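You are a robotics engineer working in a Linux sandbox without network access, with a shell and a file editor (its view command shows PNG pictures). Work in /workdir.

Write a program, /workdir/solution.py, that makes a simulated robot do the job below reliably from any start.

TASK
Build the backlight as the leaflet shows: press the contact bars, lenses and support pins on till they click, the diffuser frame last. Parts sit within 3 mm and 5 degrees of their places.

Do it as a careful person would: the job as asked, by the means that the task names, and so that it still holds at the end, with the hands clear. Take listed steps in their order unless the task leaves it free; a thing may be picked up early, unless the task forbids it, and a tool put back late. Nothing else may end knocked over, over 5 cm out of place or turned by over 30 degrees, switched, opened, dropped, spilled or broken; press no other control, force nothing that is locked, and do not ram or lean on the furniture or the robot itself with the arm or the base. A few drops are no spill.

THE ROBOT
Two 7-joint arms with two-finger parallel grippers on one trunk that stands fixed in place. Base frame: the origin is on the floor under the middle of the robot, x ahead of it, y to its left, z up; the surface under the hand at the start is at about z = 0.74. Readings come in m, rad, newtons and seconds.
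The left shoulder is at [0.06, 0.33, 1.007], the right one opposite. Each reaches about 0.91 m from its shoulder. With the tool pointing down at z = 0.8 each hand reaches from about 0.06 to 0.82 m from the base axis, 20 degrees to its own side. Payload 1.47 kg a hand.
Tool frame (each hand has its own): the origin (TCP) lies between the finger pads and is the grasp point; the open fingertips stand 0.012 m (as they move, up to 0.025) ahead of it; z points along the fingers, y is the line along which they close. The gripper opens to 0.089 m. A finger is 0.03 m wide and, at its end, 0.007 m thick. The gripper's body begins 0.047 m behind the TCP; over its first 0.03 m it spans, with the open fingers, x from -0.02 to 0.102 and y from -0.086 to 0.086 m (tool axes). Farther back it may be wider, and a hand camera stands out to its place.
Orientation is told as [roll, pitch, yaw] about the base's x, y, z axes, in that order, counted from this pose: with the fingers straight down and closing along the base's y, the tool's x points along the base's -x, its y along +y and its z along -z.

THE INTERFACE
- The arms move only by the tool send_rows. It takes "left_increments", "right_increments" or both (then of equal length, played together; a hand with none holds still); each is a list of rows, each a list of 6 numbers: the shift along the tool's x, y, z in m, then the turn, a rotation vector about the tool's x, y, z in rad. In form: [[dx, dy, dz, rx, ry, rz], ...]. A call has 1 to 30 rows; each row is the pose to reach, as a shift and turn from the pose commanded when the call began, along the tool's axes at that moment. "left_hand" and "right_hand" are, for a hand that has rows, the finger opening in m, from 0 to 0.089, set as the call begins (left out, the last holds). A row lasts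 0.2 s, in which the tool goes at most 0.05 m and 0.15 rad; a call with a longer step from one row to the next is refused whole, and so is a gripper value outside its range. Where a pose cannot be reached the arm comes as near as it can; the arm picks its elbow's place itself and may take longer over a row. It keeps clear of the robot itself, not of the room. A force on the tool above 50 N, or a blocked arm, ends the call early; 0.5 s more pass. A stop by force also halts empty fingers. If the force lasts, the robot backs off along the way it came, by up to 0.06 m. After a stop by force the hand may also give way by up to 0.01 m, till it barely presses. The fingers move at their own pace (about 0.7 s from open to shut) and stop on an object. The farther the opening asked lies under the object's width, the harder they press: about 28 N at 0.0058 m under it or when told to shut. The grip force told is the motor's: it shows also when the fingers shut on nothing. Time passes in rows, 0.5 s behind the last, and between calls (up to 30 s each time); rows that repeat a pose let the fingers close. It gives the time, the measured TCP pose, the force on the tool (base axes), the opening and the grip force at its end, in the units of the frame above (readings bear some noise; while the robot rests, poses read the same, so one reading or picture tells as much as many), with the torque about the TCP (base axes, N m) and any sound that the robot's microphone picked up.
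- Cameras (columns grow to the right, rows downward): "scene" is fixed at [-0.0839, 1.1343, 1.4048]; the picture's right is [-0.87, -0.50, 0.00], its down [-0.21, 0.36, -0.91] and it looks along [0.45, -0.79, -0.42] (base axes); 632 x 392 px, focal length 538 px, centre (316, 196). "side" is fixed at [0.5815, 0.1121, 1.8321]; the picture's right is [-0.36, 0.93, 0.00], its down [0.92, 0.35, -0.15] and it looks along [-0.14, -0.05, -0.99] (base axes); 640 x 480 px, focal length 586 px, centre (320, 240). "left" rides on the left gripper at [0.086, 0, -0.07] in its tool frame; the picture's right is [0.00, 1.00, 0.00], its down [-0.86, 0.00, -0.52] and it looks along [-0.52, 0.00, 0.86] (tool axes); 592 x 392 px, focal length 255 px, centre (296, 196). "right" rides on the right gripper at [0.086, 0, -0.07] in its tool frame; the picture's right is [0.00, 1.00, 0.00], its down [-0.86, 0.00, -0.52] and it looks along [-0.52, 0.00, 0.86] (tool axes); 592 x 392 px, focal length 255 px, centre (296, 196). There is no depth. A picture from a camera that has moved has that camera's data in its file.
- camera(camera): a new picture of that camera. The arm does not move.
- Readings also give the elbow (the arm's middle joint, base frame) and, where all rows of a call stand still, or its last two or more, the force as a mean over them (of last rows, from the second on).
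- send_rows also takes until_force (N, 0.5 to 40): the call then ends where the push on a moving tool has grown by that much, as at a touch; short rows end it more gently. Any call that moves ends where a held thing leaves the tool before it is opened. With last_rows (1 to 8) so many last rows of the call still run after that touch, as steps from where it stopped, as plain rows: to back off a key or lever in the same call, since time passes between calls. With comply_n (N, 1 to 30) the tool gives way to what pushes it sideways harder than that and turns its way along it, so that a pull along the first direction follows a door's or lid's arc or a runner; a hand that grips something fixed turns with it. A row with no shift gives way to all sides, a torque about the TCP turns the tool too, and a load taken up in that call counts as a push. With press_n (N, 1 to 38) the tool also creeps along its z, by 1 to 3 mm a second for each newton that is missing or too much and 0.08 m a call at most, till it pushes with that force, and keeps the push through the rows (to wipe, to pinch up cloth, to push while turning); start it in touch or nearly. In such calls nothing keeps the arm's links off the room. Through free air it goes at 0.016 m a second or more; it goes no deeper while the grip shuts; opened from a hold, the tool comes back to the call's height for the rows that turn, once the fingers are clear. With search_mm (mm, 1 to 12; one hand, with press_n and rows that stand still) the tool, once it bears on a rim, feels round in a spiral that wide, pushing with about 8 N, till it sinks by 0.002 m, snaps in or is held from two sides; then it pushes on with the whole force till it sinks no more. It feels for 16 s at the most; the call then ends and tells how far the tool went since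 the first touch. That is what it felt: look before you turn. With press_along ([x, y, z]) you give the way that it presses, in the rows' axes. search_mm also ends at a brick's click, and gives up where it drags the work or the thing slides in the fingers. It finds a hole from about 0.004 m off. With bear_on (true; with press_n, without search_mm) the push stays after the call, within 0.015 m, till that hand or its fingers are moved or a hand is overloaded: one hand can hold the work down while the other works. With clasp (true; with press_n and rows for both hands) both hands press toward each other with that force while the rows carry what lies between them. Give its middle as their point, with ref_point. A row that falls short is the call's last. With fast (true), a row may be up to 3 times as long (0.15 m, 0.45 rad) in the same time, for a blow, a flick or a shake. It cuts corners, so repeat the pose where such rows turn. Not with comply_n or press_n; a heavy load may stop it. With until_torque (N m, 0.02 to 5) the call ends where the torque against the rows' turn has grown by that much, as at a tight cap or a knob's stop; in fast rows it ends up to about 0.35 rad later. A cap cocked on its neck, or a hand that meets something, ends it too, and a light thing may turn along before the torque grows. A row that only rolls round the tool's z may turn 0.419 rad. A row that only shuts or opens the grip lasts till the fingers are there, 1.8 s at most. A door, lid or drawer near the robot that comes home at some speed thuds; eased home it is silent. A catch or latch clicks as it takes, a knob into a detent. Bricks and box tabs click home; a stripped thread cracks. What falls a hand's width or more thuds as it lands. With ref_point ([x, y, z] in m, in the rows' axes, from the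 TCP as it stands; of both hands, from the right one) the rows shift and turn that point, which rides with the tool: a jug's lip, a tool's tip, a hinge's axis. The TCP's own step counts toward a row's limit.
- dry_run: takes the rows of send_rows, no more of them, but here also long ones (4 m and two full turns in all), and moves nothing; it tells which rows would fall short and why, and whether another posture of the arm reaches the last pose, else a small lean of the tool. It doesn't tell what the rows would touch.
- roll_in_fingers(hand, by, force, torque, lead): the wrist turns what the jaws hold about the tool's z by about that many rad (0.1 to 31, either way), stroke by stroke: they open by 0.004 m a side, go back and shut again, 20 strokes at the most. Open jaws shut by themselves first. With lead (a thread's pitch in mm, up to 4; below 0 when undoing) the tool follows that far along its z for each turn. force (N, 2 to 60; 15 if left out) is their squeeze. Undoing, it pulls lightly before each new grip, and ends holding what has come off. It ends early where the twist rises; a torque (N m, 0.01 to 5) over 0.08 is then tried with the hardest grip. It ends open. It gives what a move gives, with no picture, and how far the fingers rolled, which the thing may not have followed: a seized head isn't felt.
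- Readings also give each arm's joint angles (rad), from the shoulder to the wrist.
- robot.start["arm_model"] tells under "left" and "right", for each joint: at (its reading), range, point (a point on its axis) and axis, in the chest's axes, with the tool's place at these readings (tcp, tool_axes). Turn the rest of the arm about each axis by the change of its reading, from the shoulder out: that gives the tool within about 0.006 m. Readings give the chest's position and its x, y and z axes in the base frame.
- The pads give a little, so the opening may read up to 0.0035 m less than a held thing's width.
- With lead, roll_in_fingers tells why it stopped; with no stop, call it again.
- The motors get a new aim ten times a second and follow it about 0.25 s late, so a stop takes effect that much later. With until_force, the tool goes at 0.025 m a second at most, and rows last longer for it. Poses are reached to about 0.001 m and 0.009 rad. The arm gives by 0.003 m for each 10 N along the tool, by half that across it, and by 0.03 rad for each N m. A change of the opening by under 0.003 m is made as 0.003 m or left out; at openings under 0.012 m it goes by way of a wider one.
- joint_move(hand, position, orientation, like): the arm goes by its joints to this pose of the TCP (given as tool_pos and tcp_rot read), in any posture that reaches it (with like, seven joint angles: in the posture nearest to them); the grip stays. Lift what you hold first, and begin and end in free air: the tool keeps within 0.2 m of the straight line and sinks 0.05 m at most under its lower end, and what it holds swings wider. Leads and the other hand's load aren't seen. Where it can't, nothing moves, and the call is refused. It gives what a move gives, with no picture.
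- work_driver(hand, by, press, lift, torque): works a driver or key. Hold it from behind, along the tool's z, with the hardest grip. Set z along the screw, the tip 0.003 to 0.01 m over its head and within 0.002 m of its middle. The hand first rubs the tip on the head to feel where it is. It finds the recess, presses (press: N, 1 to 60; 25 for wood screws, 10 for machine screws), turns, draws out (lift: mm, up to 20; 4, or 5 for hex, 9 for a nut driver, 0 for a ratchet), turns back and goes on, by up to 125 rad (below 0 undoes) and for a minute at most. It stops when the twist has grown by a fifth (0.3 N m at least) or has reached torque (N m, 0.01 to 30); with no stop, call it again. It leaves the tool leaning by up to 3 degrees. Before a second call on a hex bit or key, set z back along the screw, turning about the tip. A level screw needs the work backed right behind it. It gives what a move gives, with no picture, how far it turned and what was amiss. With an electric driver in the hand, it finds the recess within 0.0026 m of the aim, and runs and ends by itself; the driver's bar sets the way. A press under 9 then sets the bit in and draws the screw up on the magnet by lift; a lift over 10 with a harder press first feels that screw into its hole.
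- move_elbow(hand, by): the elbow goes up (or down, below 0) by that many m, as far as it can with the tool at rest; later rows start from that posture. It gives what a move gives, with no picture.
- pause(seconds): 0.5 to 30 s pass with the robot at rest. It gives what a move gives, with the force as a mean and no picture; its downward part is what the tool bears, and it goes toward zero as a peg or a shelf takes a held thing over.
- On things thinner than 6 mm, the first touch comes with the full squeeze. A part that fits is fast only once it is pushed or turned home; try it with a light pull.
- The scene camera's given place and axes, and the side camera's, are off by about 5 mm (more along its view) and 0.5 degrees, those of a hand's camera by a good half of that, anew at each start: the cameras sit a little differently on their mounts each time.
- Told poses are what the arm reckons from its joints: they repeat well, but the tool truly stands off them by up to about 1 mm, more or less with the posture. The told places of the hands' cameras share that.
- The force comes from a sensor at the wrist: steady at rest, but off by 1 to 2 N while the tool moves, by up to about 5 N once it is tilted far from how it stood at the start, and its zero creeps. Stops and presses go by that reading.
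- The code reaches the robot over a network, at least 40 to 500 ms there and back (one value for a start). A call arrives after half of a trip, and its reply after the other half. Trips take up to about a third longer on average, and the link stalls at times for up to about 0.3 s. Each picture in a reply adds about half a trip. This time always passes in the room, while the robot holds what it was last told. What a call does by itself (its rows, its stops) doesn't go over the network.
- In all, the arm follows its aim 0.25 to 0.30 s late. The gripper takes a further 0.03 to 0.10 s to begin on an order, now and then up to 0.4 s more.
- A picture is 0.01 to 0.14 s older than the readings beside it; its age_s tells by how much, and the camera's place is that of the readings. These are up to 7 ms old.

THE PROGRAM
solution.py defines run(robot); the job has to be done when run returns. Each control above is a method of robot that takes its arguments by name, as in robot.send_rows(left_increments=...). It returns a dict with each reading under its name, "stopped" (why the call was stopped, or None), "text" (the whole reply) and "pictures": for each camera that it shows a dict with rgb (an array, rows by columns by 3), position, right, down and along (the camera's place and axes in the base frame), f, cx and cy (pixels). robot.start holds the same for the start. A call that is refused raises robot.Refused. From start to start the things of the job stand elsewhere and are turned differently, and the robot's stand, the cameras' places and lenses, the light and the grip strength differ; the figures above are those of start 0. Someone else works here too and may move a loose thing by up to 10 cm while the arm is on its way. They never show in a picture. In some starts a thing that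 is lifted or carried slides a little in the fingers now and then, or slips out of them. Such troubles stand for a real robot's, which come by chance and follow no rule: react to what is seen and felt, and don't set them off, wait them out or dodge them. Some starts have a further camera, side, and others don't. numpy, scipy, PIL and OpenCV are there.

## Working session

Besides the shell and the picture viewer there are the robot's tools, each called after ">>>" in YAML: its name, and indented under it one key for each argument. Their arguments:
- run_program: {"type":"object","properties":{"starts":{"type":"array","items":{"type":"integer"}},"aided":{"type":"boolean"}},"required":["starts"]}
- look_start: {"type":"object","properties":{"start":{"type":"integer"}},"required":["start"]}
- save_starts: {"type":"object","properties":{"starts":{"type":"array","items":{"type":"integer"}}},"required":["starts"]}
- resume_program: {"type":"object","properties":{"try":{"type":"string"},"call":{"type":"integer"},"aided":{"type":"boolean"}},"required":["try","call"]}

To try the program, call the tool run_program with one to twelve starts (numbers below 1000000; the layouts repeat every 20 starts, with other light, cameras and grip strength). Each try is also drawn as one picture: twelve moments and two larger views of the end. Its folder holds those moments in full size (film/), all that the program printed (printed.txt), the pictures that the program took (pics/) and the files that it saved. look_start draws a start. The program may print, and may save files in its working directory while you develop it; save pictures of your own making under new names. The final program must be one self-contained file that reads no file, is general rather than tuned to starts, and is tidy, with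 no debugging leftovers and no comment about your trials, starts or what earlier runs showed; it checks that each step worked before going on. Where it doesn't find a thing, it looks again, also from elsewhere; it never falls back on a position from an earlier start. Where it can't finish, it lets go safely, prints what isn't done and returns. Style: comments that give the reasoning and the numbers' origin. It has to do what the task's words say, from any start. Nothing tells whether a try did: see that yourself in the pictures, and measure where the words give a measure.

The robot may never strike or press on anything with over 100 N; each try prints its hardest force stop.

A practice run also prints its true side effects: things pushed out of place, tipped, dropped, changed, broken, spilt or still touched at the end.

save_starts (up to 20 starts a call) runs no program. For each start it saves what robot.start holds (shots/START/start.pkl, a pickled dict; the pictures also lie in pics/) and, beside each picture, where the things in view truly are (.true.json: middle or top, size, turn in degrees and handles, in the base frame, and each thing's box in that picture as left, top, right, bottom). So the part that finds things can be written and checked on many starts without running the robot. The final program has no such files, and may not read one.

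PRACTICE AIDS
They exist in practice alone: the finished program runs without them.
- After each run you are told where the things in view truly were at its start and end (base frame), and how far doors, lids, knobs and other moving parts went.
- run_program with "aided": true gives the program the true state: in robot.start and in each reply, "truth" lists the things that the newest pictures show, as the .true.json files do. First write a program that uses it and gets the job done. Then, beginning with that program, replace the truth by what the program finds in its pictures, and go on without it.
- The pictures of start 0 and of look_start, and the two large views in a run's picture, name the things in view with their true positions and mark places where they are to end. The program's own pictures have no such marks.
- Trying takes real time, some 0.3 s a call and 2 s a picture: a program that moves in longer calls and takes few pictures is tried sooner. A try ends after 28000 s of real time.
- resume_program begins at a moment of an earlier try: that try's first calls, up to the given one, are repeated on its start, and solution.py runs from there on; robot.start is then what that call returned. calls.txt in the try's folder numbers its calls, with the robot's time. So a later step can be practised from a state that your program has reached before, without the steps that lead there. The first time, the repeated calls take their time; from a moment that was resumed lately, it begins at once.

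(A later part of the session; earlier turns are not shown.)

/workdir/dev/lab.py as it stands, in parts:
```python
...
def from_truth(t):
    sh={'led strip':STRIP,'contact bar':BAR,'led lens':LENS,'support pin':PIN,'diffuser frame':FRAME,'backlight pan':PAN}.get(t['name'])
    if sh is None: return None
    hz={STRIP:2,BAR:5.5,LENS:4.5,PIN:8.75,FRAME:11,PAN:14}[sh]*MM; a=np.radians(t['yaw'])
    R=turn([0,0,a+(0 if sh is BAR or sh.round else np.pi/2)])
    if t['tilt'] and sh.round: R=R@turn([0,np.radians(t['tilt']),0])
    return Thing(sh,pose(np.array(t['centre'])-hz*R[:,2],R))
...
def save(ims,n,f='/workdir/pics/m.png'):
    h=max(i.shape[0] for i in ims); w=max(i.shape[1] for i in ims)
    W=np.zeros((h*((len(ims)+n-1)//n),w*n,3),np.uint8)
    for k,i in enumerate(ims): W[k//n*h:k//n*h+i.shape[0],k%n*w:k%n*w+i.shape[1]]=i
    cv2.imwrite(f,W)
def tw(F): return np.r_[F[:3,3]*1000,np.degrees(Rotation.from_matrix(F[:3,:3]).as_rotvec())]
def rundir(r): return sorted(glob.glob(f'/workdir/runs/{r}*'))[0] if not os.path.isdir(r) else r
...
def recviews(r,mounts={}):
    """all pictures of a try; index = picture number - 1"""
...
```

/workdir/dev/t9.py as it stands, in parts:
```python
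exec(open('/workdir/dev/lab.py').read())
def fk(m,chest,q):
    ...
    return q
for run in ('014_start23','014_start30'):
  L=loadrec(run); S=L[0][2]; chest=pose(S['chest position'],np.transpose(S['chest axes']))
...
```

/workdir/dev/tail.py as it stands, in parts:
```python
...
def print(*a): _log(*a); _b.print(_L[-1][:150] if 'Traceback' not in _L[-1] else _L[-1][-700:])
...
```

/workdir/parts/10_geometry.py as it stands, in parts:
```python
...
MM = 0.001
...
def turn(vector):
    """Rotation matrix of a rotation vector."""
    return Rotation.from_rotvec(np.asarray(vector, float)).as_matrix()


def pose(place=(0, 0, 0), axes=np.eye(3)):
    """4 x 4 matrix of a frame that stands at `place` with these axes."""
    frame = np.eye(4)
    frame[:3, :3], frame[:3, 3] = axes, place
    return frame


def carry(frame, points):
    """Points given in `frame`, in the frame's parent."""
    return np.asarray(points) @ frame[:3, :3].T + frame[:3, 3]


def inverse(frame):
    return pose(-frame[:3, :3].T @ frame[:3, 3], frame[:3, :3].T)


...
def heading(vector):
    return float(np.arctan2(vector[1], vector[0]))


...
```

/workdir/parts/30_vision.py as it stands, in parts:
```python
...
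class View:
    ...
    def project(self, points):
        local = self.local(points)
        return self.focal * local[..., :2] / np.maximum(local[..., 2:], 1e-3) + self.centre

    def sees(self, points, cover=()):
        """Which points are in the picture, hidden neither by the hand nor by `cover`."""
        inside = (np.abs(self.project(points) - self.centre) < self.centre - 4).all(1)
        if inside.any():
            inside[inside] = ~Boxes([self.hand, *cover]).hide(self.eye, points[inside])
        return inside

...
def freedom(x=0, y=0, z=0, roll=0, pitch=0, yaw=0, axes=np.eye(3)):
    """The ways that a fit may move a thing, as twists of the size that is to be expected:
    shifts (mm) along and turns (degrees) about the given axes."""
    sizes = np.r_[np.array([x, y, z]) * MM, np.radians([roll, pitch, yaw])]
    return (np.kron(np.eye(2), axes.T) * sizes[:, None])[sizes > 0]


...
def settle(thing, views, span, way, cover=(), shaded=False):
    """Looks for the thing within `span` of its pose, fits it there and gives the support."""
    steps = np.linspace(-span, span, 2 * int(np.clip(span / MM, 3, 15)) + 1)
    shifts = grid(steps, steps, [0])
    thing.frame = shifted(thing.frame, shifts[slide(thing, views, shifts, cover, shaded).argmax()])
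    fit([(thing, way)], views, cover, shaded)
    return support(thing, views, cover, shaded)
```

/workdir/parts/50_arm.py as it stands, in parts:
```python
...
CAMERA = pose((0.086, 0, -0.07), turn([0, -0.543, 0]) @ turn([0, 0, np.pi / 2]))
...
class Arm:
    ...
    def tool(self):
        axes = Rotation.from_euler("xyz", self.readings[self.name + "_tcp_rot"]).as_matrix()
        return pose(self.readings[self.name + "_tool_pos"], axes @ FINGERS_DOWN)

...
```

```bash
cd /workdir && cat > dev/t10.py <<'EOF'
exec(open('/workdir/dev/lab.py').read())
# crops of every small part seen from near, with its true tilt
ims=[]
for run in ('014_start23','014_start30'):
    V=recviews(run)
    for v in V:
        for t in v.truth or []:
            if t['name']=='led lens':
                c=np.array(t['centre']); d=np.linalg.norm(c-v.eye)
                if d<.175 and v.sees(c[None])[0] and v.w>.05:
                    u=v.project(c); im=cv2.getRectSubPix(v.rgb,(60,60),(float(u[0]),float(u[1])))
                    im=cv2.resize(im,None,fx=2.4,fy=2.4,interpolation=cv2.INTER_CUBIC).clip(0,255).astype('uint8')[:,:,::-1].copy()
                    cv2.putText(im,f"{run[-2:]} {v.name} t{t['tilt']}",(2,11),0,.4,(0,255,255),1); ims.append((t['tilt'],im))
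print(len(ims)); ims.sort(key=lambda e:e[0]); ims=[i for _,i in ims]
save(ims[::max(1,len(ims)//54+ (len(ims)%54>0))][:54],9)
EOF
python dev/t10.py
```

```text
82
```

View /workdir/pics/m.png

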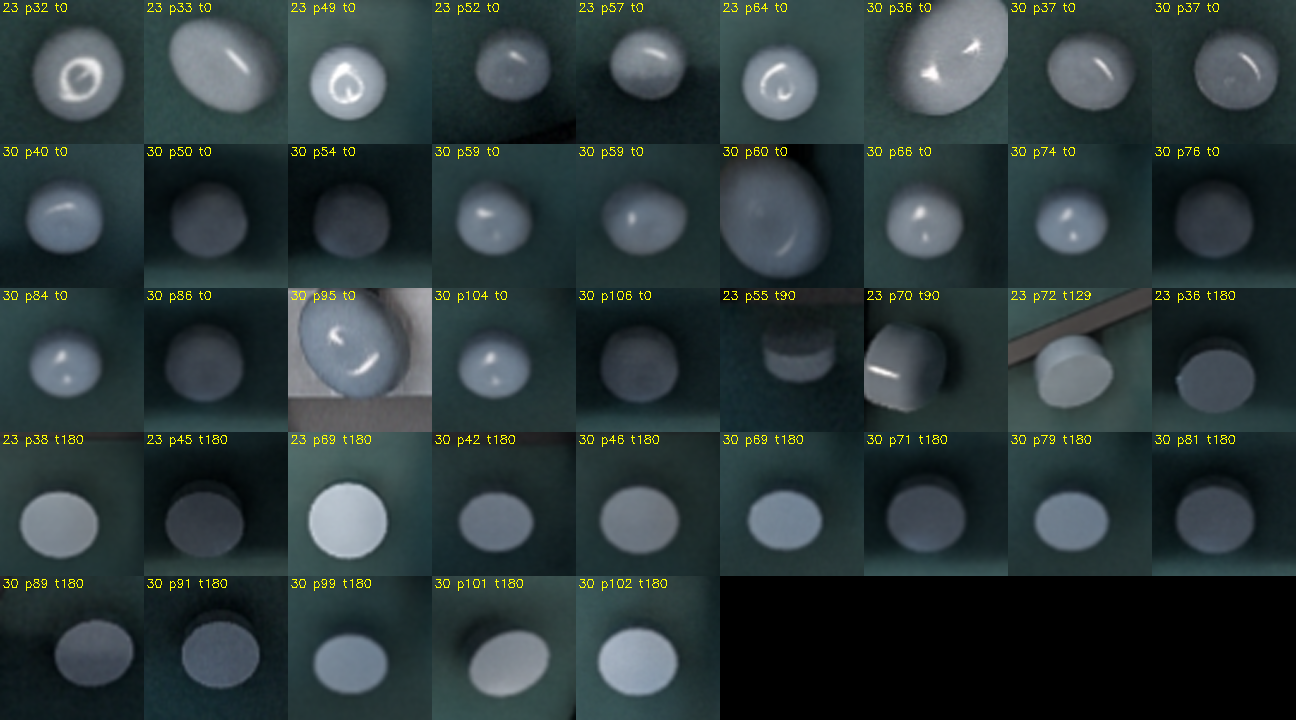

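```bash
cd /workdir && grep -h "calib" runs/014_start30/log.txt | cut -c1-200; cat >> dev/lab.py <<'EOF'
def mounts_of(r):
    M={}
    for l in open(rundir(r)+'/log.txt'):
        m=re.search(r'calib (\w+) (\[.*?\]) pan (\[.*?\])',l)
        if m:
            t,p=np.array(eval(m[2])),np.array(eval(m[3])); M[m[1]]=pose(t[:3]*MM,turn(np.radians(t[3:]))); M['pan']=pose(p[:3]*MM,turn(np.radians(p[3:])))
    return M
EOF
cat > dev/t11.py <<'EOF'
exec(open('/workdir/dev/lab.py').read())
for run in ('014_start23','014_start30'):
    V=recviews(run,mounts_of(run))
    for h in ('right','left'):
        D=np.array([tw(inverse(CAMERA)@inverse(v.tool)@v.told)[3:].tolist()+(tw(inverse(v.tool)@v.told)[:3]).tolist()+((v.told[:3,3]-carry(v.tool,CAMERA[:3,3]))*1000).tolist() for v in V if v.h==h])
        print(run,h,len(D),'\n mean',D.mean(0),'\n sd  ',D.std(0))
    for v in V[:31]:
        t=[t for t in v.truth if t['name']=='backlight pan']
        if not t or v.h!='left': continue
        P=from_truth(t[0]); F=P.frame.copy()
        if abs(F[0,0])<.5: continue
        P.frame=pose(F[:3,3]); s=settle(P,[v],.004,freedom(3,3,3,yaw=1))
        if s>.5: print(v.name,v.h,tw(v.tool)[:3],round(np.degrees(heading(v.tool[:3,1]))-90),'pan err',(P.frame[:3,3]-F[:3,3])*1000,round(s,2))
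EOF
python dev/t11.py | cut -c1-200
```

```text
[16 p5 21s] calib right [2.5, -1.3, 1.8, -0.2, -0.2, -0.0] pan [472.8, -94.4, 750.2, 0.0, 0.0, 0.1]  TRUE pan err[-0.2, 0.6, 0.2] t0 y-90.0
[31 p9 48s] calib left [-3.1, 1.6, 2.0, -0.1, 0.0, 0.1] pan [472.9, -92.7, 751.1, 0.0, 0.0, 0.5]  TRUE pan err[-0.1, 2.3, 1.1] t0 y-90.0
[712 p108 1120s] cpu {'t': 1120, 'calibrate': 5, 'take_in': 106, 'get_ready': 24, 'confirm': 15, 'choose': 7, 'refit': 0, 'lower': 0, 'pick': 1, 'fit_held': 0, 'check_seat': 0} 146
014_start23 right 38 
 mean [ -0.06  -0.01  -0.03  86.19   0.07 -70.69   0.09  -0.07   0.72] 
 sd   [0.04 0.04 0.04 0.27 0.21 0.15 0.2  0.24 0.16]
014_start23 left 35 
 mean [ -0.01   0.03  -0.01  86.3    0.71 -70.04  -1.1   -0.83   0.03] 
 sd   [0.06 0.04 0.05 0.99 0.63 0.17 0.2  0.22 0.16]
p6 left [ 388.1 -105.6  891.4] 23 pan err [-0.99  0.23 -1.29] 0.82
p7 left [ 424.1 -121.   891.7] -247 pan err [-1.99  0.83 -1.08] 0.8
p8 left [438.8 -84.8 891.3] -158 pan err [-2.39 -0.24 -0.74] 0.88
p9 left [412.8 -67.4 891.8] -90 pan err [-1.53 -0.24 -2.02] 0.76
p10 left [364.3 -90.4 859.6] -157 pan err [-2.08  0.38 -0.77] 0.86
p11 left [352.6 -95.  819.3] -270 pan err [-1.44  2.25 -1.15] 0.81
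p12 left [504.2 -94.5 799.6] -270 pan err [-1.54  0.79  0.1 ] 0.71
p13 left [505.8 -93.7 844.8] -270 pan err [-1.99  0.52 -0.18] 0.81
p14 left [ 349.7 -106.2  861.8] 68 pan err [-1.07  1.09 -1.49] 0.81
p15 left [ 303.  -105.9  861.3] 68 pan err [-1.    1.25 -1.59] 0.8
p16 left [304.9 -99.6 823.1] -270 pan err [-0.98  0.39 -0.88] 0.73
p17 left [438.7 -99.  803.9] -270 pan err [-1.69  2.51 -0.8 ] 0.52
p18 left [ 439.9 -103.9  848.2] -270 pan err [-1.56  1.27 -0.44] 0.64
p24 left [471.9 -10.6 810.2] -180 pan err [ 1.51 -1.19  1.99] 0.6
p26 left [465.4  -8.3 852.7] -180 pan err [-2.33 -0.56 -0.36] 0.59
p27 left [339.6 158.  853. ] -180 pan err [-1.52 -0.1  -0.01] 0.68
p30 left [ 468.3 -176.   805.4] -180 pan err [-2.14  0.17  0.13] 0.5
p31 left [ 468.5 -175.4  849.2] -180 pan err [-2.09  0.21 -0.04] 0.62
014_start30 right 66 
 mean [ -0.06   0.04  -0.04  86.19  -0.13 -70.73  -0.08   0.16   0.74] 
 sd   [0.04 0.04 0.04 0.2  0.17 0.17 0.23 0.18 0.17]
014_start30 left 42 
 mean [ -0.02   0.04  -0.04  85.52  -0.22 -69.99  -0.27   1.14   0.02] 
 sd   [0.03 0.04 0.04 0.64 0.89 0.21 0.27 0.19 0.2 ]
p6 left [ 389.7 -104.1  891.9] 23 pan err [-0.07  2.54  0.94] 0.9
p7 left [ 425.4 -119.6  891.8] -247 pan err [-0.04  2.79  0.51] 0.86
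p8 left [441.  -82.8 891.4] -157 pan err [-0.19  2.23  0.8 ] 0.91
p9 left [415.2 -66.  891.9] -89 pan err [0.07 1.89 1.32] 0.81
p10 left [367.3 -88.3 860.8] -157 pan err [0.31 3.04 1.22] 0.81
p11 left [356.9 -91.9 820.8] -269 pan err [1.1  3.62 0.66] 0.84
p12 left [507.9 -90.6 801.1] -269 pan err [-1.24  4.03 -0.16] 0.66
p13 left [508.6 -90.8 804. ] -269 pan err [-0.1  1.3  1. ] 0.77
p14 left [506.3 -92.7 848.8] -270 pan err [-0.06  1.93  0.39] 0.84
p15 left [ 351.4 -104.1  862.4] 68 pan err [0.43 2.33 0.36] 0.79
p16 left [ 304.  -105.   862.9] 68 pan err [0.36 2.56 0.28] 0.8
p17 left [308.3 -98.1 825.1] -269 pan err [0.88 3.61 0.76] 0.83
p18 left [442.8 -96.3 805.2] -269 pan err [0.41 2.26 1.19] 0.59
p19 left [442.7 -95.5 806.1] -269 pan err [0.43 2.62 1.  ] 0.6
p20 left [443.1 -94.9 805.2] -269 pan err [0.57 2.83 1.  ] 0.62
p21 left [ 440.2 -100.8  849.6] -270 pan err [0.45 2.42 0.97] 0.71
p30 left [466.3  -9.4 849.6] -180 pan err [-0.08  1.82  0.45] 0.59
```

```bash
cd /workdir && grep -v dry_run runs/014_start30/log.txt | grep -E "held|lower from|press_n|touch|SEATED|Setback|plan |confirm lens" | cut -c1-215 | sed -n '3,200p' | grep -E "held|press_n|SEATED|confirm" | head -60
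```

```text
[53 p13 98s]   held s0.88 [-0.4, -0.1, 22.0, -126.8, 127.6, -0.3]  TRUE strip err[0.7, 1.6, 1.0] t0 y-89.0 pan [472.9, -92.7, 751.1, 0.0, 0.0, 0.6]
[61 p14 109s] SEATED strip [506.0, -91.8, 761.6] t0 h0.6  TRUE strip err[0.0, 2.2, 0.6] t0 y-90.0
[79 p18 131s]   held s0.87 [0.6, -0.2, 24.9, 120.7, -121.1, -12.7]  TRUE strip err[-0.1, 1.4, 1.7] t0 y-90.0 pan [473.4, -92.1, 751.2, 0.0, 0.0, 0.5]
[85 p19 139s]   held s0.87 [0.9, -0.2, 24.9, 120.8, -121.0, -12.7]  TRUE strip err[0.8, 0.9, 1.5] t0 y-90.0 pan [473.4, -91.7, 751.1, 0.0, 0.0, 0.4]
[92 p20 147s]   held s0.87 [0.6, -0.4, 25.0, 120.7, -121.1, -12.7]  TRUE strip err[0.5, 0.8, 1.6] t0 y-90.0 pan [473.6, -91.4, 751.1, 0.0, 0.0, 0.4]
[102 p21 160s] SEATED strip [440.4, -92.2, 762.2] t0 h0.4  TRUE strip err[0.4, 0.8, 1.2] t0 y-90.0
[129 p27 193s]   held s0.66 [0.6, -1.7, 26.9, -126.5, 127.1, -2.2]  TRUE bar err[-2.8, 2.0, -0.9] t0 y-90.0 pan [473.6, -91.4, 751.3, 0.0, 0.0, 0.4]
[137 p28 202s]   held s0.69 [1.5, -1.7, 26.3, -125.9, 126.6, -3.4]  TRUE bar err[-2.3, 2.5, -0.7] t1 y-90.0 pan [473.9, -91.2, 751.6, 0.0, 0.0, 0.4]
[145 p29 210s]   held s0.75 [1.8, -1.7, 26.1, -125.7, 126.5, -3.7]  TRUE bar err[-1.9, 2.4, -0.2] t2 y-90.0 pan [473.5, -91.5, 751.1, 0.0, 0.0, 0.4]
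[151 p29 220s]     send_rows {'press_n': 28} heard: snap [469.8, -10.5, 787.0] [-1.5, 1.2, 27.3]
[156 p30 226s] SEATED bar [471.4, -8.8, 768.1] t0 h90.5  TRUE bar err[-0.6, 2.2, 1.1] t0 y-90.0
[176 p34 251s]   held s0.69 [-1.6, -1.6, 27.0, 127.4, 126.5, -0.1]  TRUE bar err[-1.7, 2.3, 0.5] t0 y-90.0 pan [471.3, -91.3, 751.2, 0.0, 0.0, 0.4]
[183 p34 262s]     send_rows {'press_n': 18} heard: snap [474.3, -177.2, 788.8] [-2.4, 2.0, 18.8]
[188 p35 268s] SEATED bar [472.0, -174.5, 768.6] t0 h90.5  TRUE bar err[-0.0, 2.5, 1.6] t0 y-90.0
[195 p37 275s] confirm lens [438.2, -286.6, 755.7] t180 h180.0 -> lens [438.6, -286.6, 758.1] t13 h-0.1 s0.64  TRUE lens err[1.6, 2.4, 4.1] t0 y-34.0
[224 p40 322s] confirm lens [310.2, 27.0, 755.0] t0 h0.0 -> lens [309.1, 24.9, 753.3] t180 h180.0 s0.80  TRUE lens err[-0.9, 0.9, -0.7] t0 y26.0
[256 p43 368s] confirm lens [341.6, -168.1, 754.9] t0 h0.0 -> None  TRUE lens err[-2.4, 19.9, 0.9] t180 y35.0
[262 p45 379s] confirm lens [503.8, -137.0, 767.6] t0 h0.0 -> None  TRUE lens err[30.8, 158.0, 13.6] t0 y-90.0
[268 p47 389s] confirm lens [344.0, -187.8, 756.0] t180 h180.0 -> lens [344.2, -188.0, 755.8] t180 h180.0 s0.89  TRUE lens err[0.2, -0.0, 1.8] t180 y35.0
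[299 p50 433s] confirm lens [315.2, -35.2, 757.2] t0 h0.0 -> None  TRUE lens err[-1.8, 15.8, 3.2] t0 y-114.0
[309 p52 444s] confirm lens [542.3, -49.3, 760.4] t77 h0.4 -> None  TRUE lens err[225.3, 1.7, 6.4] t0 y-114.0
[315 p54 455s] confirm lens [316.9, -49.2, 755.1] t180 h180.0 -> lens [316.6, -51.0, 755.5] t0 h0.0 s0.73  TRUE lens err[-0.4, 0.0, 1.5] t0 y-114.0
[328 p56 476s]   held s0.71 [-1.2, -0.1, 26.5, -126.3, -127.4, 0.9]  TRUE lens err[-0.4, -0.6, -0.3] t1 y-128.0 pan [471.5, -93.8, 750.0, 0.0, 0.0, 0.0]
[335 p56 500s]     send_rows {'press_n': 18, 'search_mm': 4} the right tool went since the first touch: [0.0031, -0.0036, -0.0001] [507.6, -48.1, 788.4] [-0.7, -0.2, 8.4]
[339 p57 504s]   held s0.72 [-1.3, -0.1, 26.8, -125.9, -127.0, 1.7]  TRUE lens err[-1.0, -1.0, -0.3] t1 y-128.0 pan [473.5, -95.8, 750.1, 0.0, 0.0, -0.0]
[345 p57 519s]     send_rows {'press_n': 24, 'search_mm': 4} the right tool went since the first touch: [-0.0033, 0.002, -0.0011] | heard: snap | stopped in row 10 (right hand): it sank and bears again, or is held f
[349 p58 522s] SEATED lens [504.6, -46.0, 766.3] t0 h0.0  TRUE lens err[-0.4, -1.0, 0.3] t0 y-129.0
[356 p60 531s] confirm lens [475.1, -346.6, 755.4] t180 h180.0 -> lens [472.9, -349.5, 755.3] t0 h0.0 s0.75  TRUE lens err[-0.1, 0.5, 1.3] t0 y-90.0
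[367 p62 552s]   held s0.69 [-0.1, -0.1, 26.3, -155.8, -90.0, 0.2]  TRUE lens err[-0.0, 0.3, 0.3] t0 y-60.0 pan [471.5, -94.0, 750.1, 0.0, 0.0, -0.0]
[370 p62 572s]     send_rows {'press_n': 18, 'search_mm': 4} the right tool went since the first touch: [0.0039, -0.0013, 0.0001] [508.6, -94.7, 789.9] [-6.1, 5.1, 6.4]
[374 p63 576s]   held s0.67 [-0.0, -0.2, 26.5, -155.7, -89.9, 0.8]  TRUE lens err[0.0, 0.3, 0.2] t0 y-60.0 pan [473.9, -94.4, 750.3, 0.0, 0.0, -0.0]
[381 p63 600s]     send_rows {'press_n': 24, 'search_mm': 4} the right tool went since the first touch: [0.0003, -0.0031, -0.0001] [507.3, -96.8, 789.6] [-0.4, 1.6, 8.9]
[385 p64 604s]   held s0.61 [-0.2, -0.2, 26.6, -155.8, -90.0, 0.5]  TRUE lens err[-0.1, -0.0, 0.3] t0 y-60.0 pan [473.3, -95.7, 750.2, 0.0, 0.0, -0.1]
[392 p64 628s]     send_rows {'press_n': 28, 'search_mm': 4} the right tool went since the first touch: [0.0015, -0.0015, 0.0] [508.5, -96.9, 789.8] [-4.5, 5.4, 7.8]
[396 p65 631s]   held s0.63 [0.0, -0.1, 26.8, -155.7, -89.9, 0.8]  TRUE lens err[-0.3, 0.3, 0.6] t0 y-60.0 pan [473.6, -96.0, 750.0, 0.0, 0.0, 0.0]
[403 p65 655s]     send_rows {'press_n': 28, 'search_mm': 4} the right tool went since the first touch: [0.0012, -0.001, 0.0] [508.0, -96.9, 789.8] [-0.4, 3.1, 6.9]
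[421 p67 677s] confirm lens [313.6, -126.3, 754.7] t0 h30.2 -> lens [313.5, -126.2, 752.7] t180 h180.0 s0.79  TRUE lens err[-0.5, -0.2, -1.3] t0 y-59.0
[450 p70 720s] confirm lens [318.8, -39.2, 755.5] t0 h0.0 -> None  TRUE lens err[-1.2, 19.8, 1.5] t180 y89.0
[456 p72 730s] confirm lens [320.1, -59.0, 754.9] t180 h180.0 -> lens [320.2, -58.8, 755.3] t180 h180.0 s0.87  TRUE lens err[0.2, 0.2, 1.3] t180 y89.0
[482 p75 768s] confirm lens [318.9, -39.1, 755.9] t0 h0.0 -> None  TRUE lens err[-3.1, 18.9, 1.9] t0 y-76.0
[488 p77 777s] confirm lens [321.9, -56.5, 754.1] t180 h180.0 -> lens [322.0, -57.7, 752.8] t180 h180.0 s0.78  TRUE lens err[-0.0, 0.3, -1.2] t0 y-76.0
[517 p80 821s] confirm lens [318.7, -38.3, 754.9] t0 h0.0 -> None  TRUE lens err[-0.3, 19.7, 0.9] t180 y-10.0
[523 p82 830s] confirm lens [318.7, -58.3, 755.0] t180 h180.0 -> lens [318.9, -57.9, 755.4] t180 h180.0 s0.87  TRUE lens err[-0.1, 0.1, 1.4] t180 y-10.0
[549 p85 872s] confirm lens [318.5, -39.7, 756.1] t0 h0.0 -> None  TRUE lens err[-1.5, 17.3, 2.1] t0 y-68.0
[555 p87 881s] confirm lens [320.4, -55.2, 754.1] t180 h180.0 -> lens [320.3, -56.1, 753.1] t180 h180.0 s0.78  TRUE lens err[0.3, 0.9, -0.9] t0 y-68.0
[589 p90 935s] confirm lens [319.4, -153.5, 753.1] t0 h0.0 -> None  TRUE lens err[4.4, -19.5, -0.9] t180 y80.0
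[595 p92 944s] confirm lens [315.0, -132.5, 755.0] t180 h180.0 -> lens [316.1, -131.3, 759.5] t27 h47.0 s0.72  TRUE lens err[1.1, 2.7, 5.5] t180 y80.0
[604 p95 956s] confirm lens [433.6, -104.4, 772.1] t70 h0.5 -> None  TRUE lens err[-73.4, -56.4, 6.1] t0 y-129.0
[619 p97 970s] confirm lens [341.6, -387.8, 755.6] t0 h0.0 -> lens [340.9, -386.7, 753.7] t180 h180.0 s0.85  TRUE lens err[-0.1, 2.3, -0.3] t0 y-138.0
[651 p100 1020s] confirm lens [318.3, -38.7, 755.8] t0 h0.0 -> None  TRUE lens err[-0.7, 19.3, 1.8] t180 y113.0
[657 p102 1029s] confirm lens [318.6, -58.0, 755.0] t180 h180.0 -> lens [318.7, -57.6, 755.3] t180 h180.0 s0.88  TRUE lens err[-0.3, 0.4, 1.3] t180 y113.0
[683 p105 1070s] confirm lens [318.6, -39.0, 755.7] t0 h0.0 -> None  TRUE lens err[-0.4, 17.0, 1.7] t0 y158.0
[689 p107 1079s] confirm lens [318.7, -54.7, 754.0] t180 h180.0 -> lens [318.9, -56.0, 753.0] t180 h180.0 s0.77  TRUE lens err[-0.1, 0.0, -1.0] t0 y158.0
[712 p108 1120s] cpu {'t': 1120, 'calibrate': 5, 'take_in': 106, 'get_ready': 24, 'confirm': 15, 'choose': 7, 'refit': 0, 'lower': 0, 'pick': 1, 'fit_held': 0, 'check_seat': 0} 146
```

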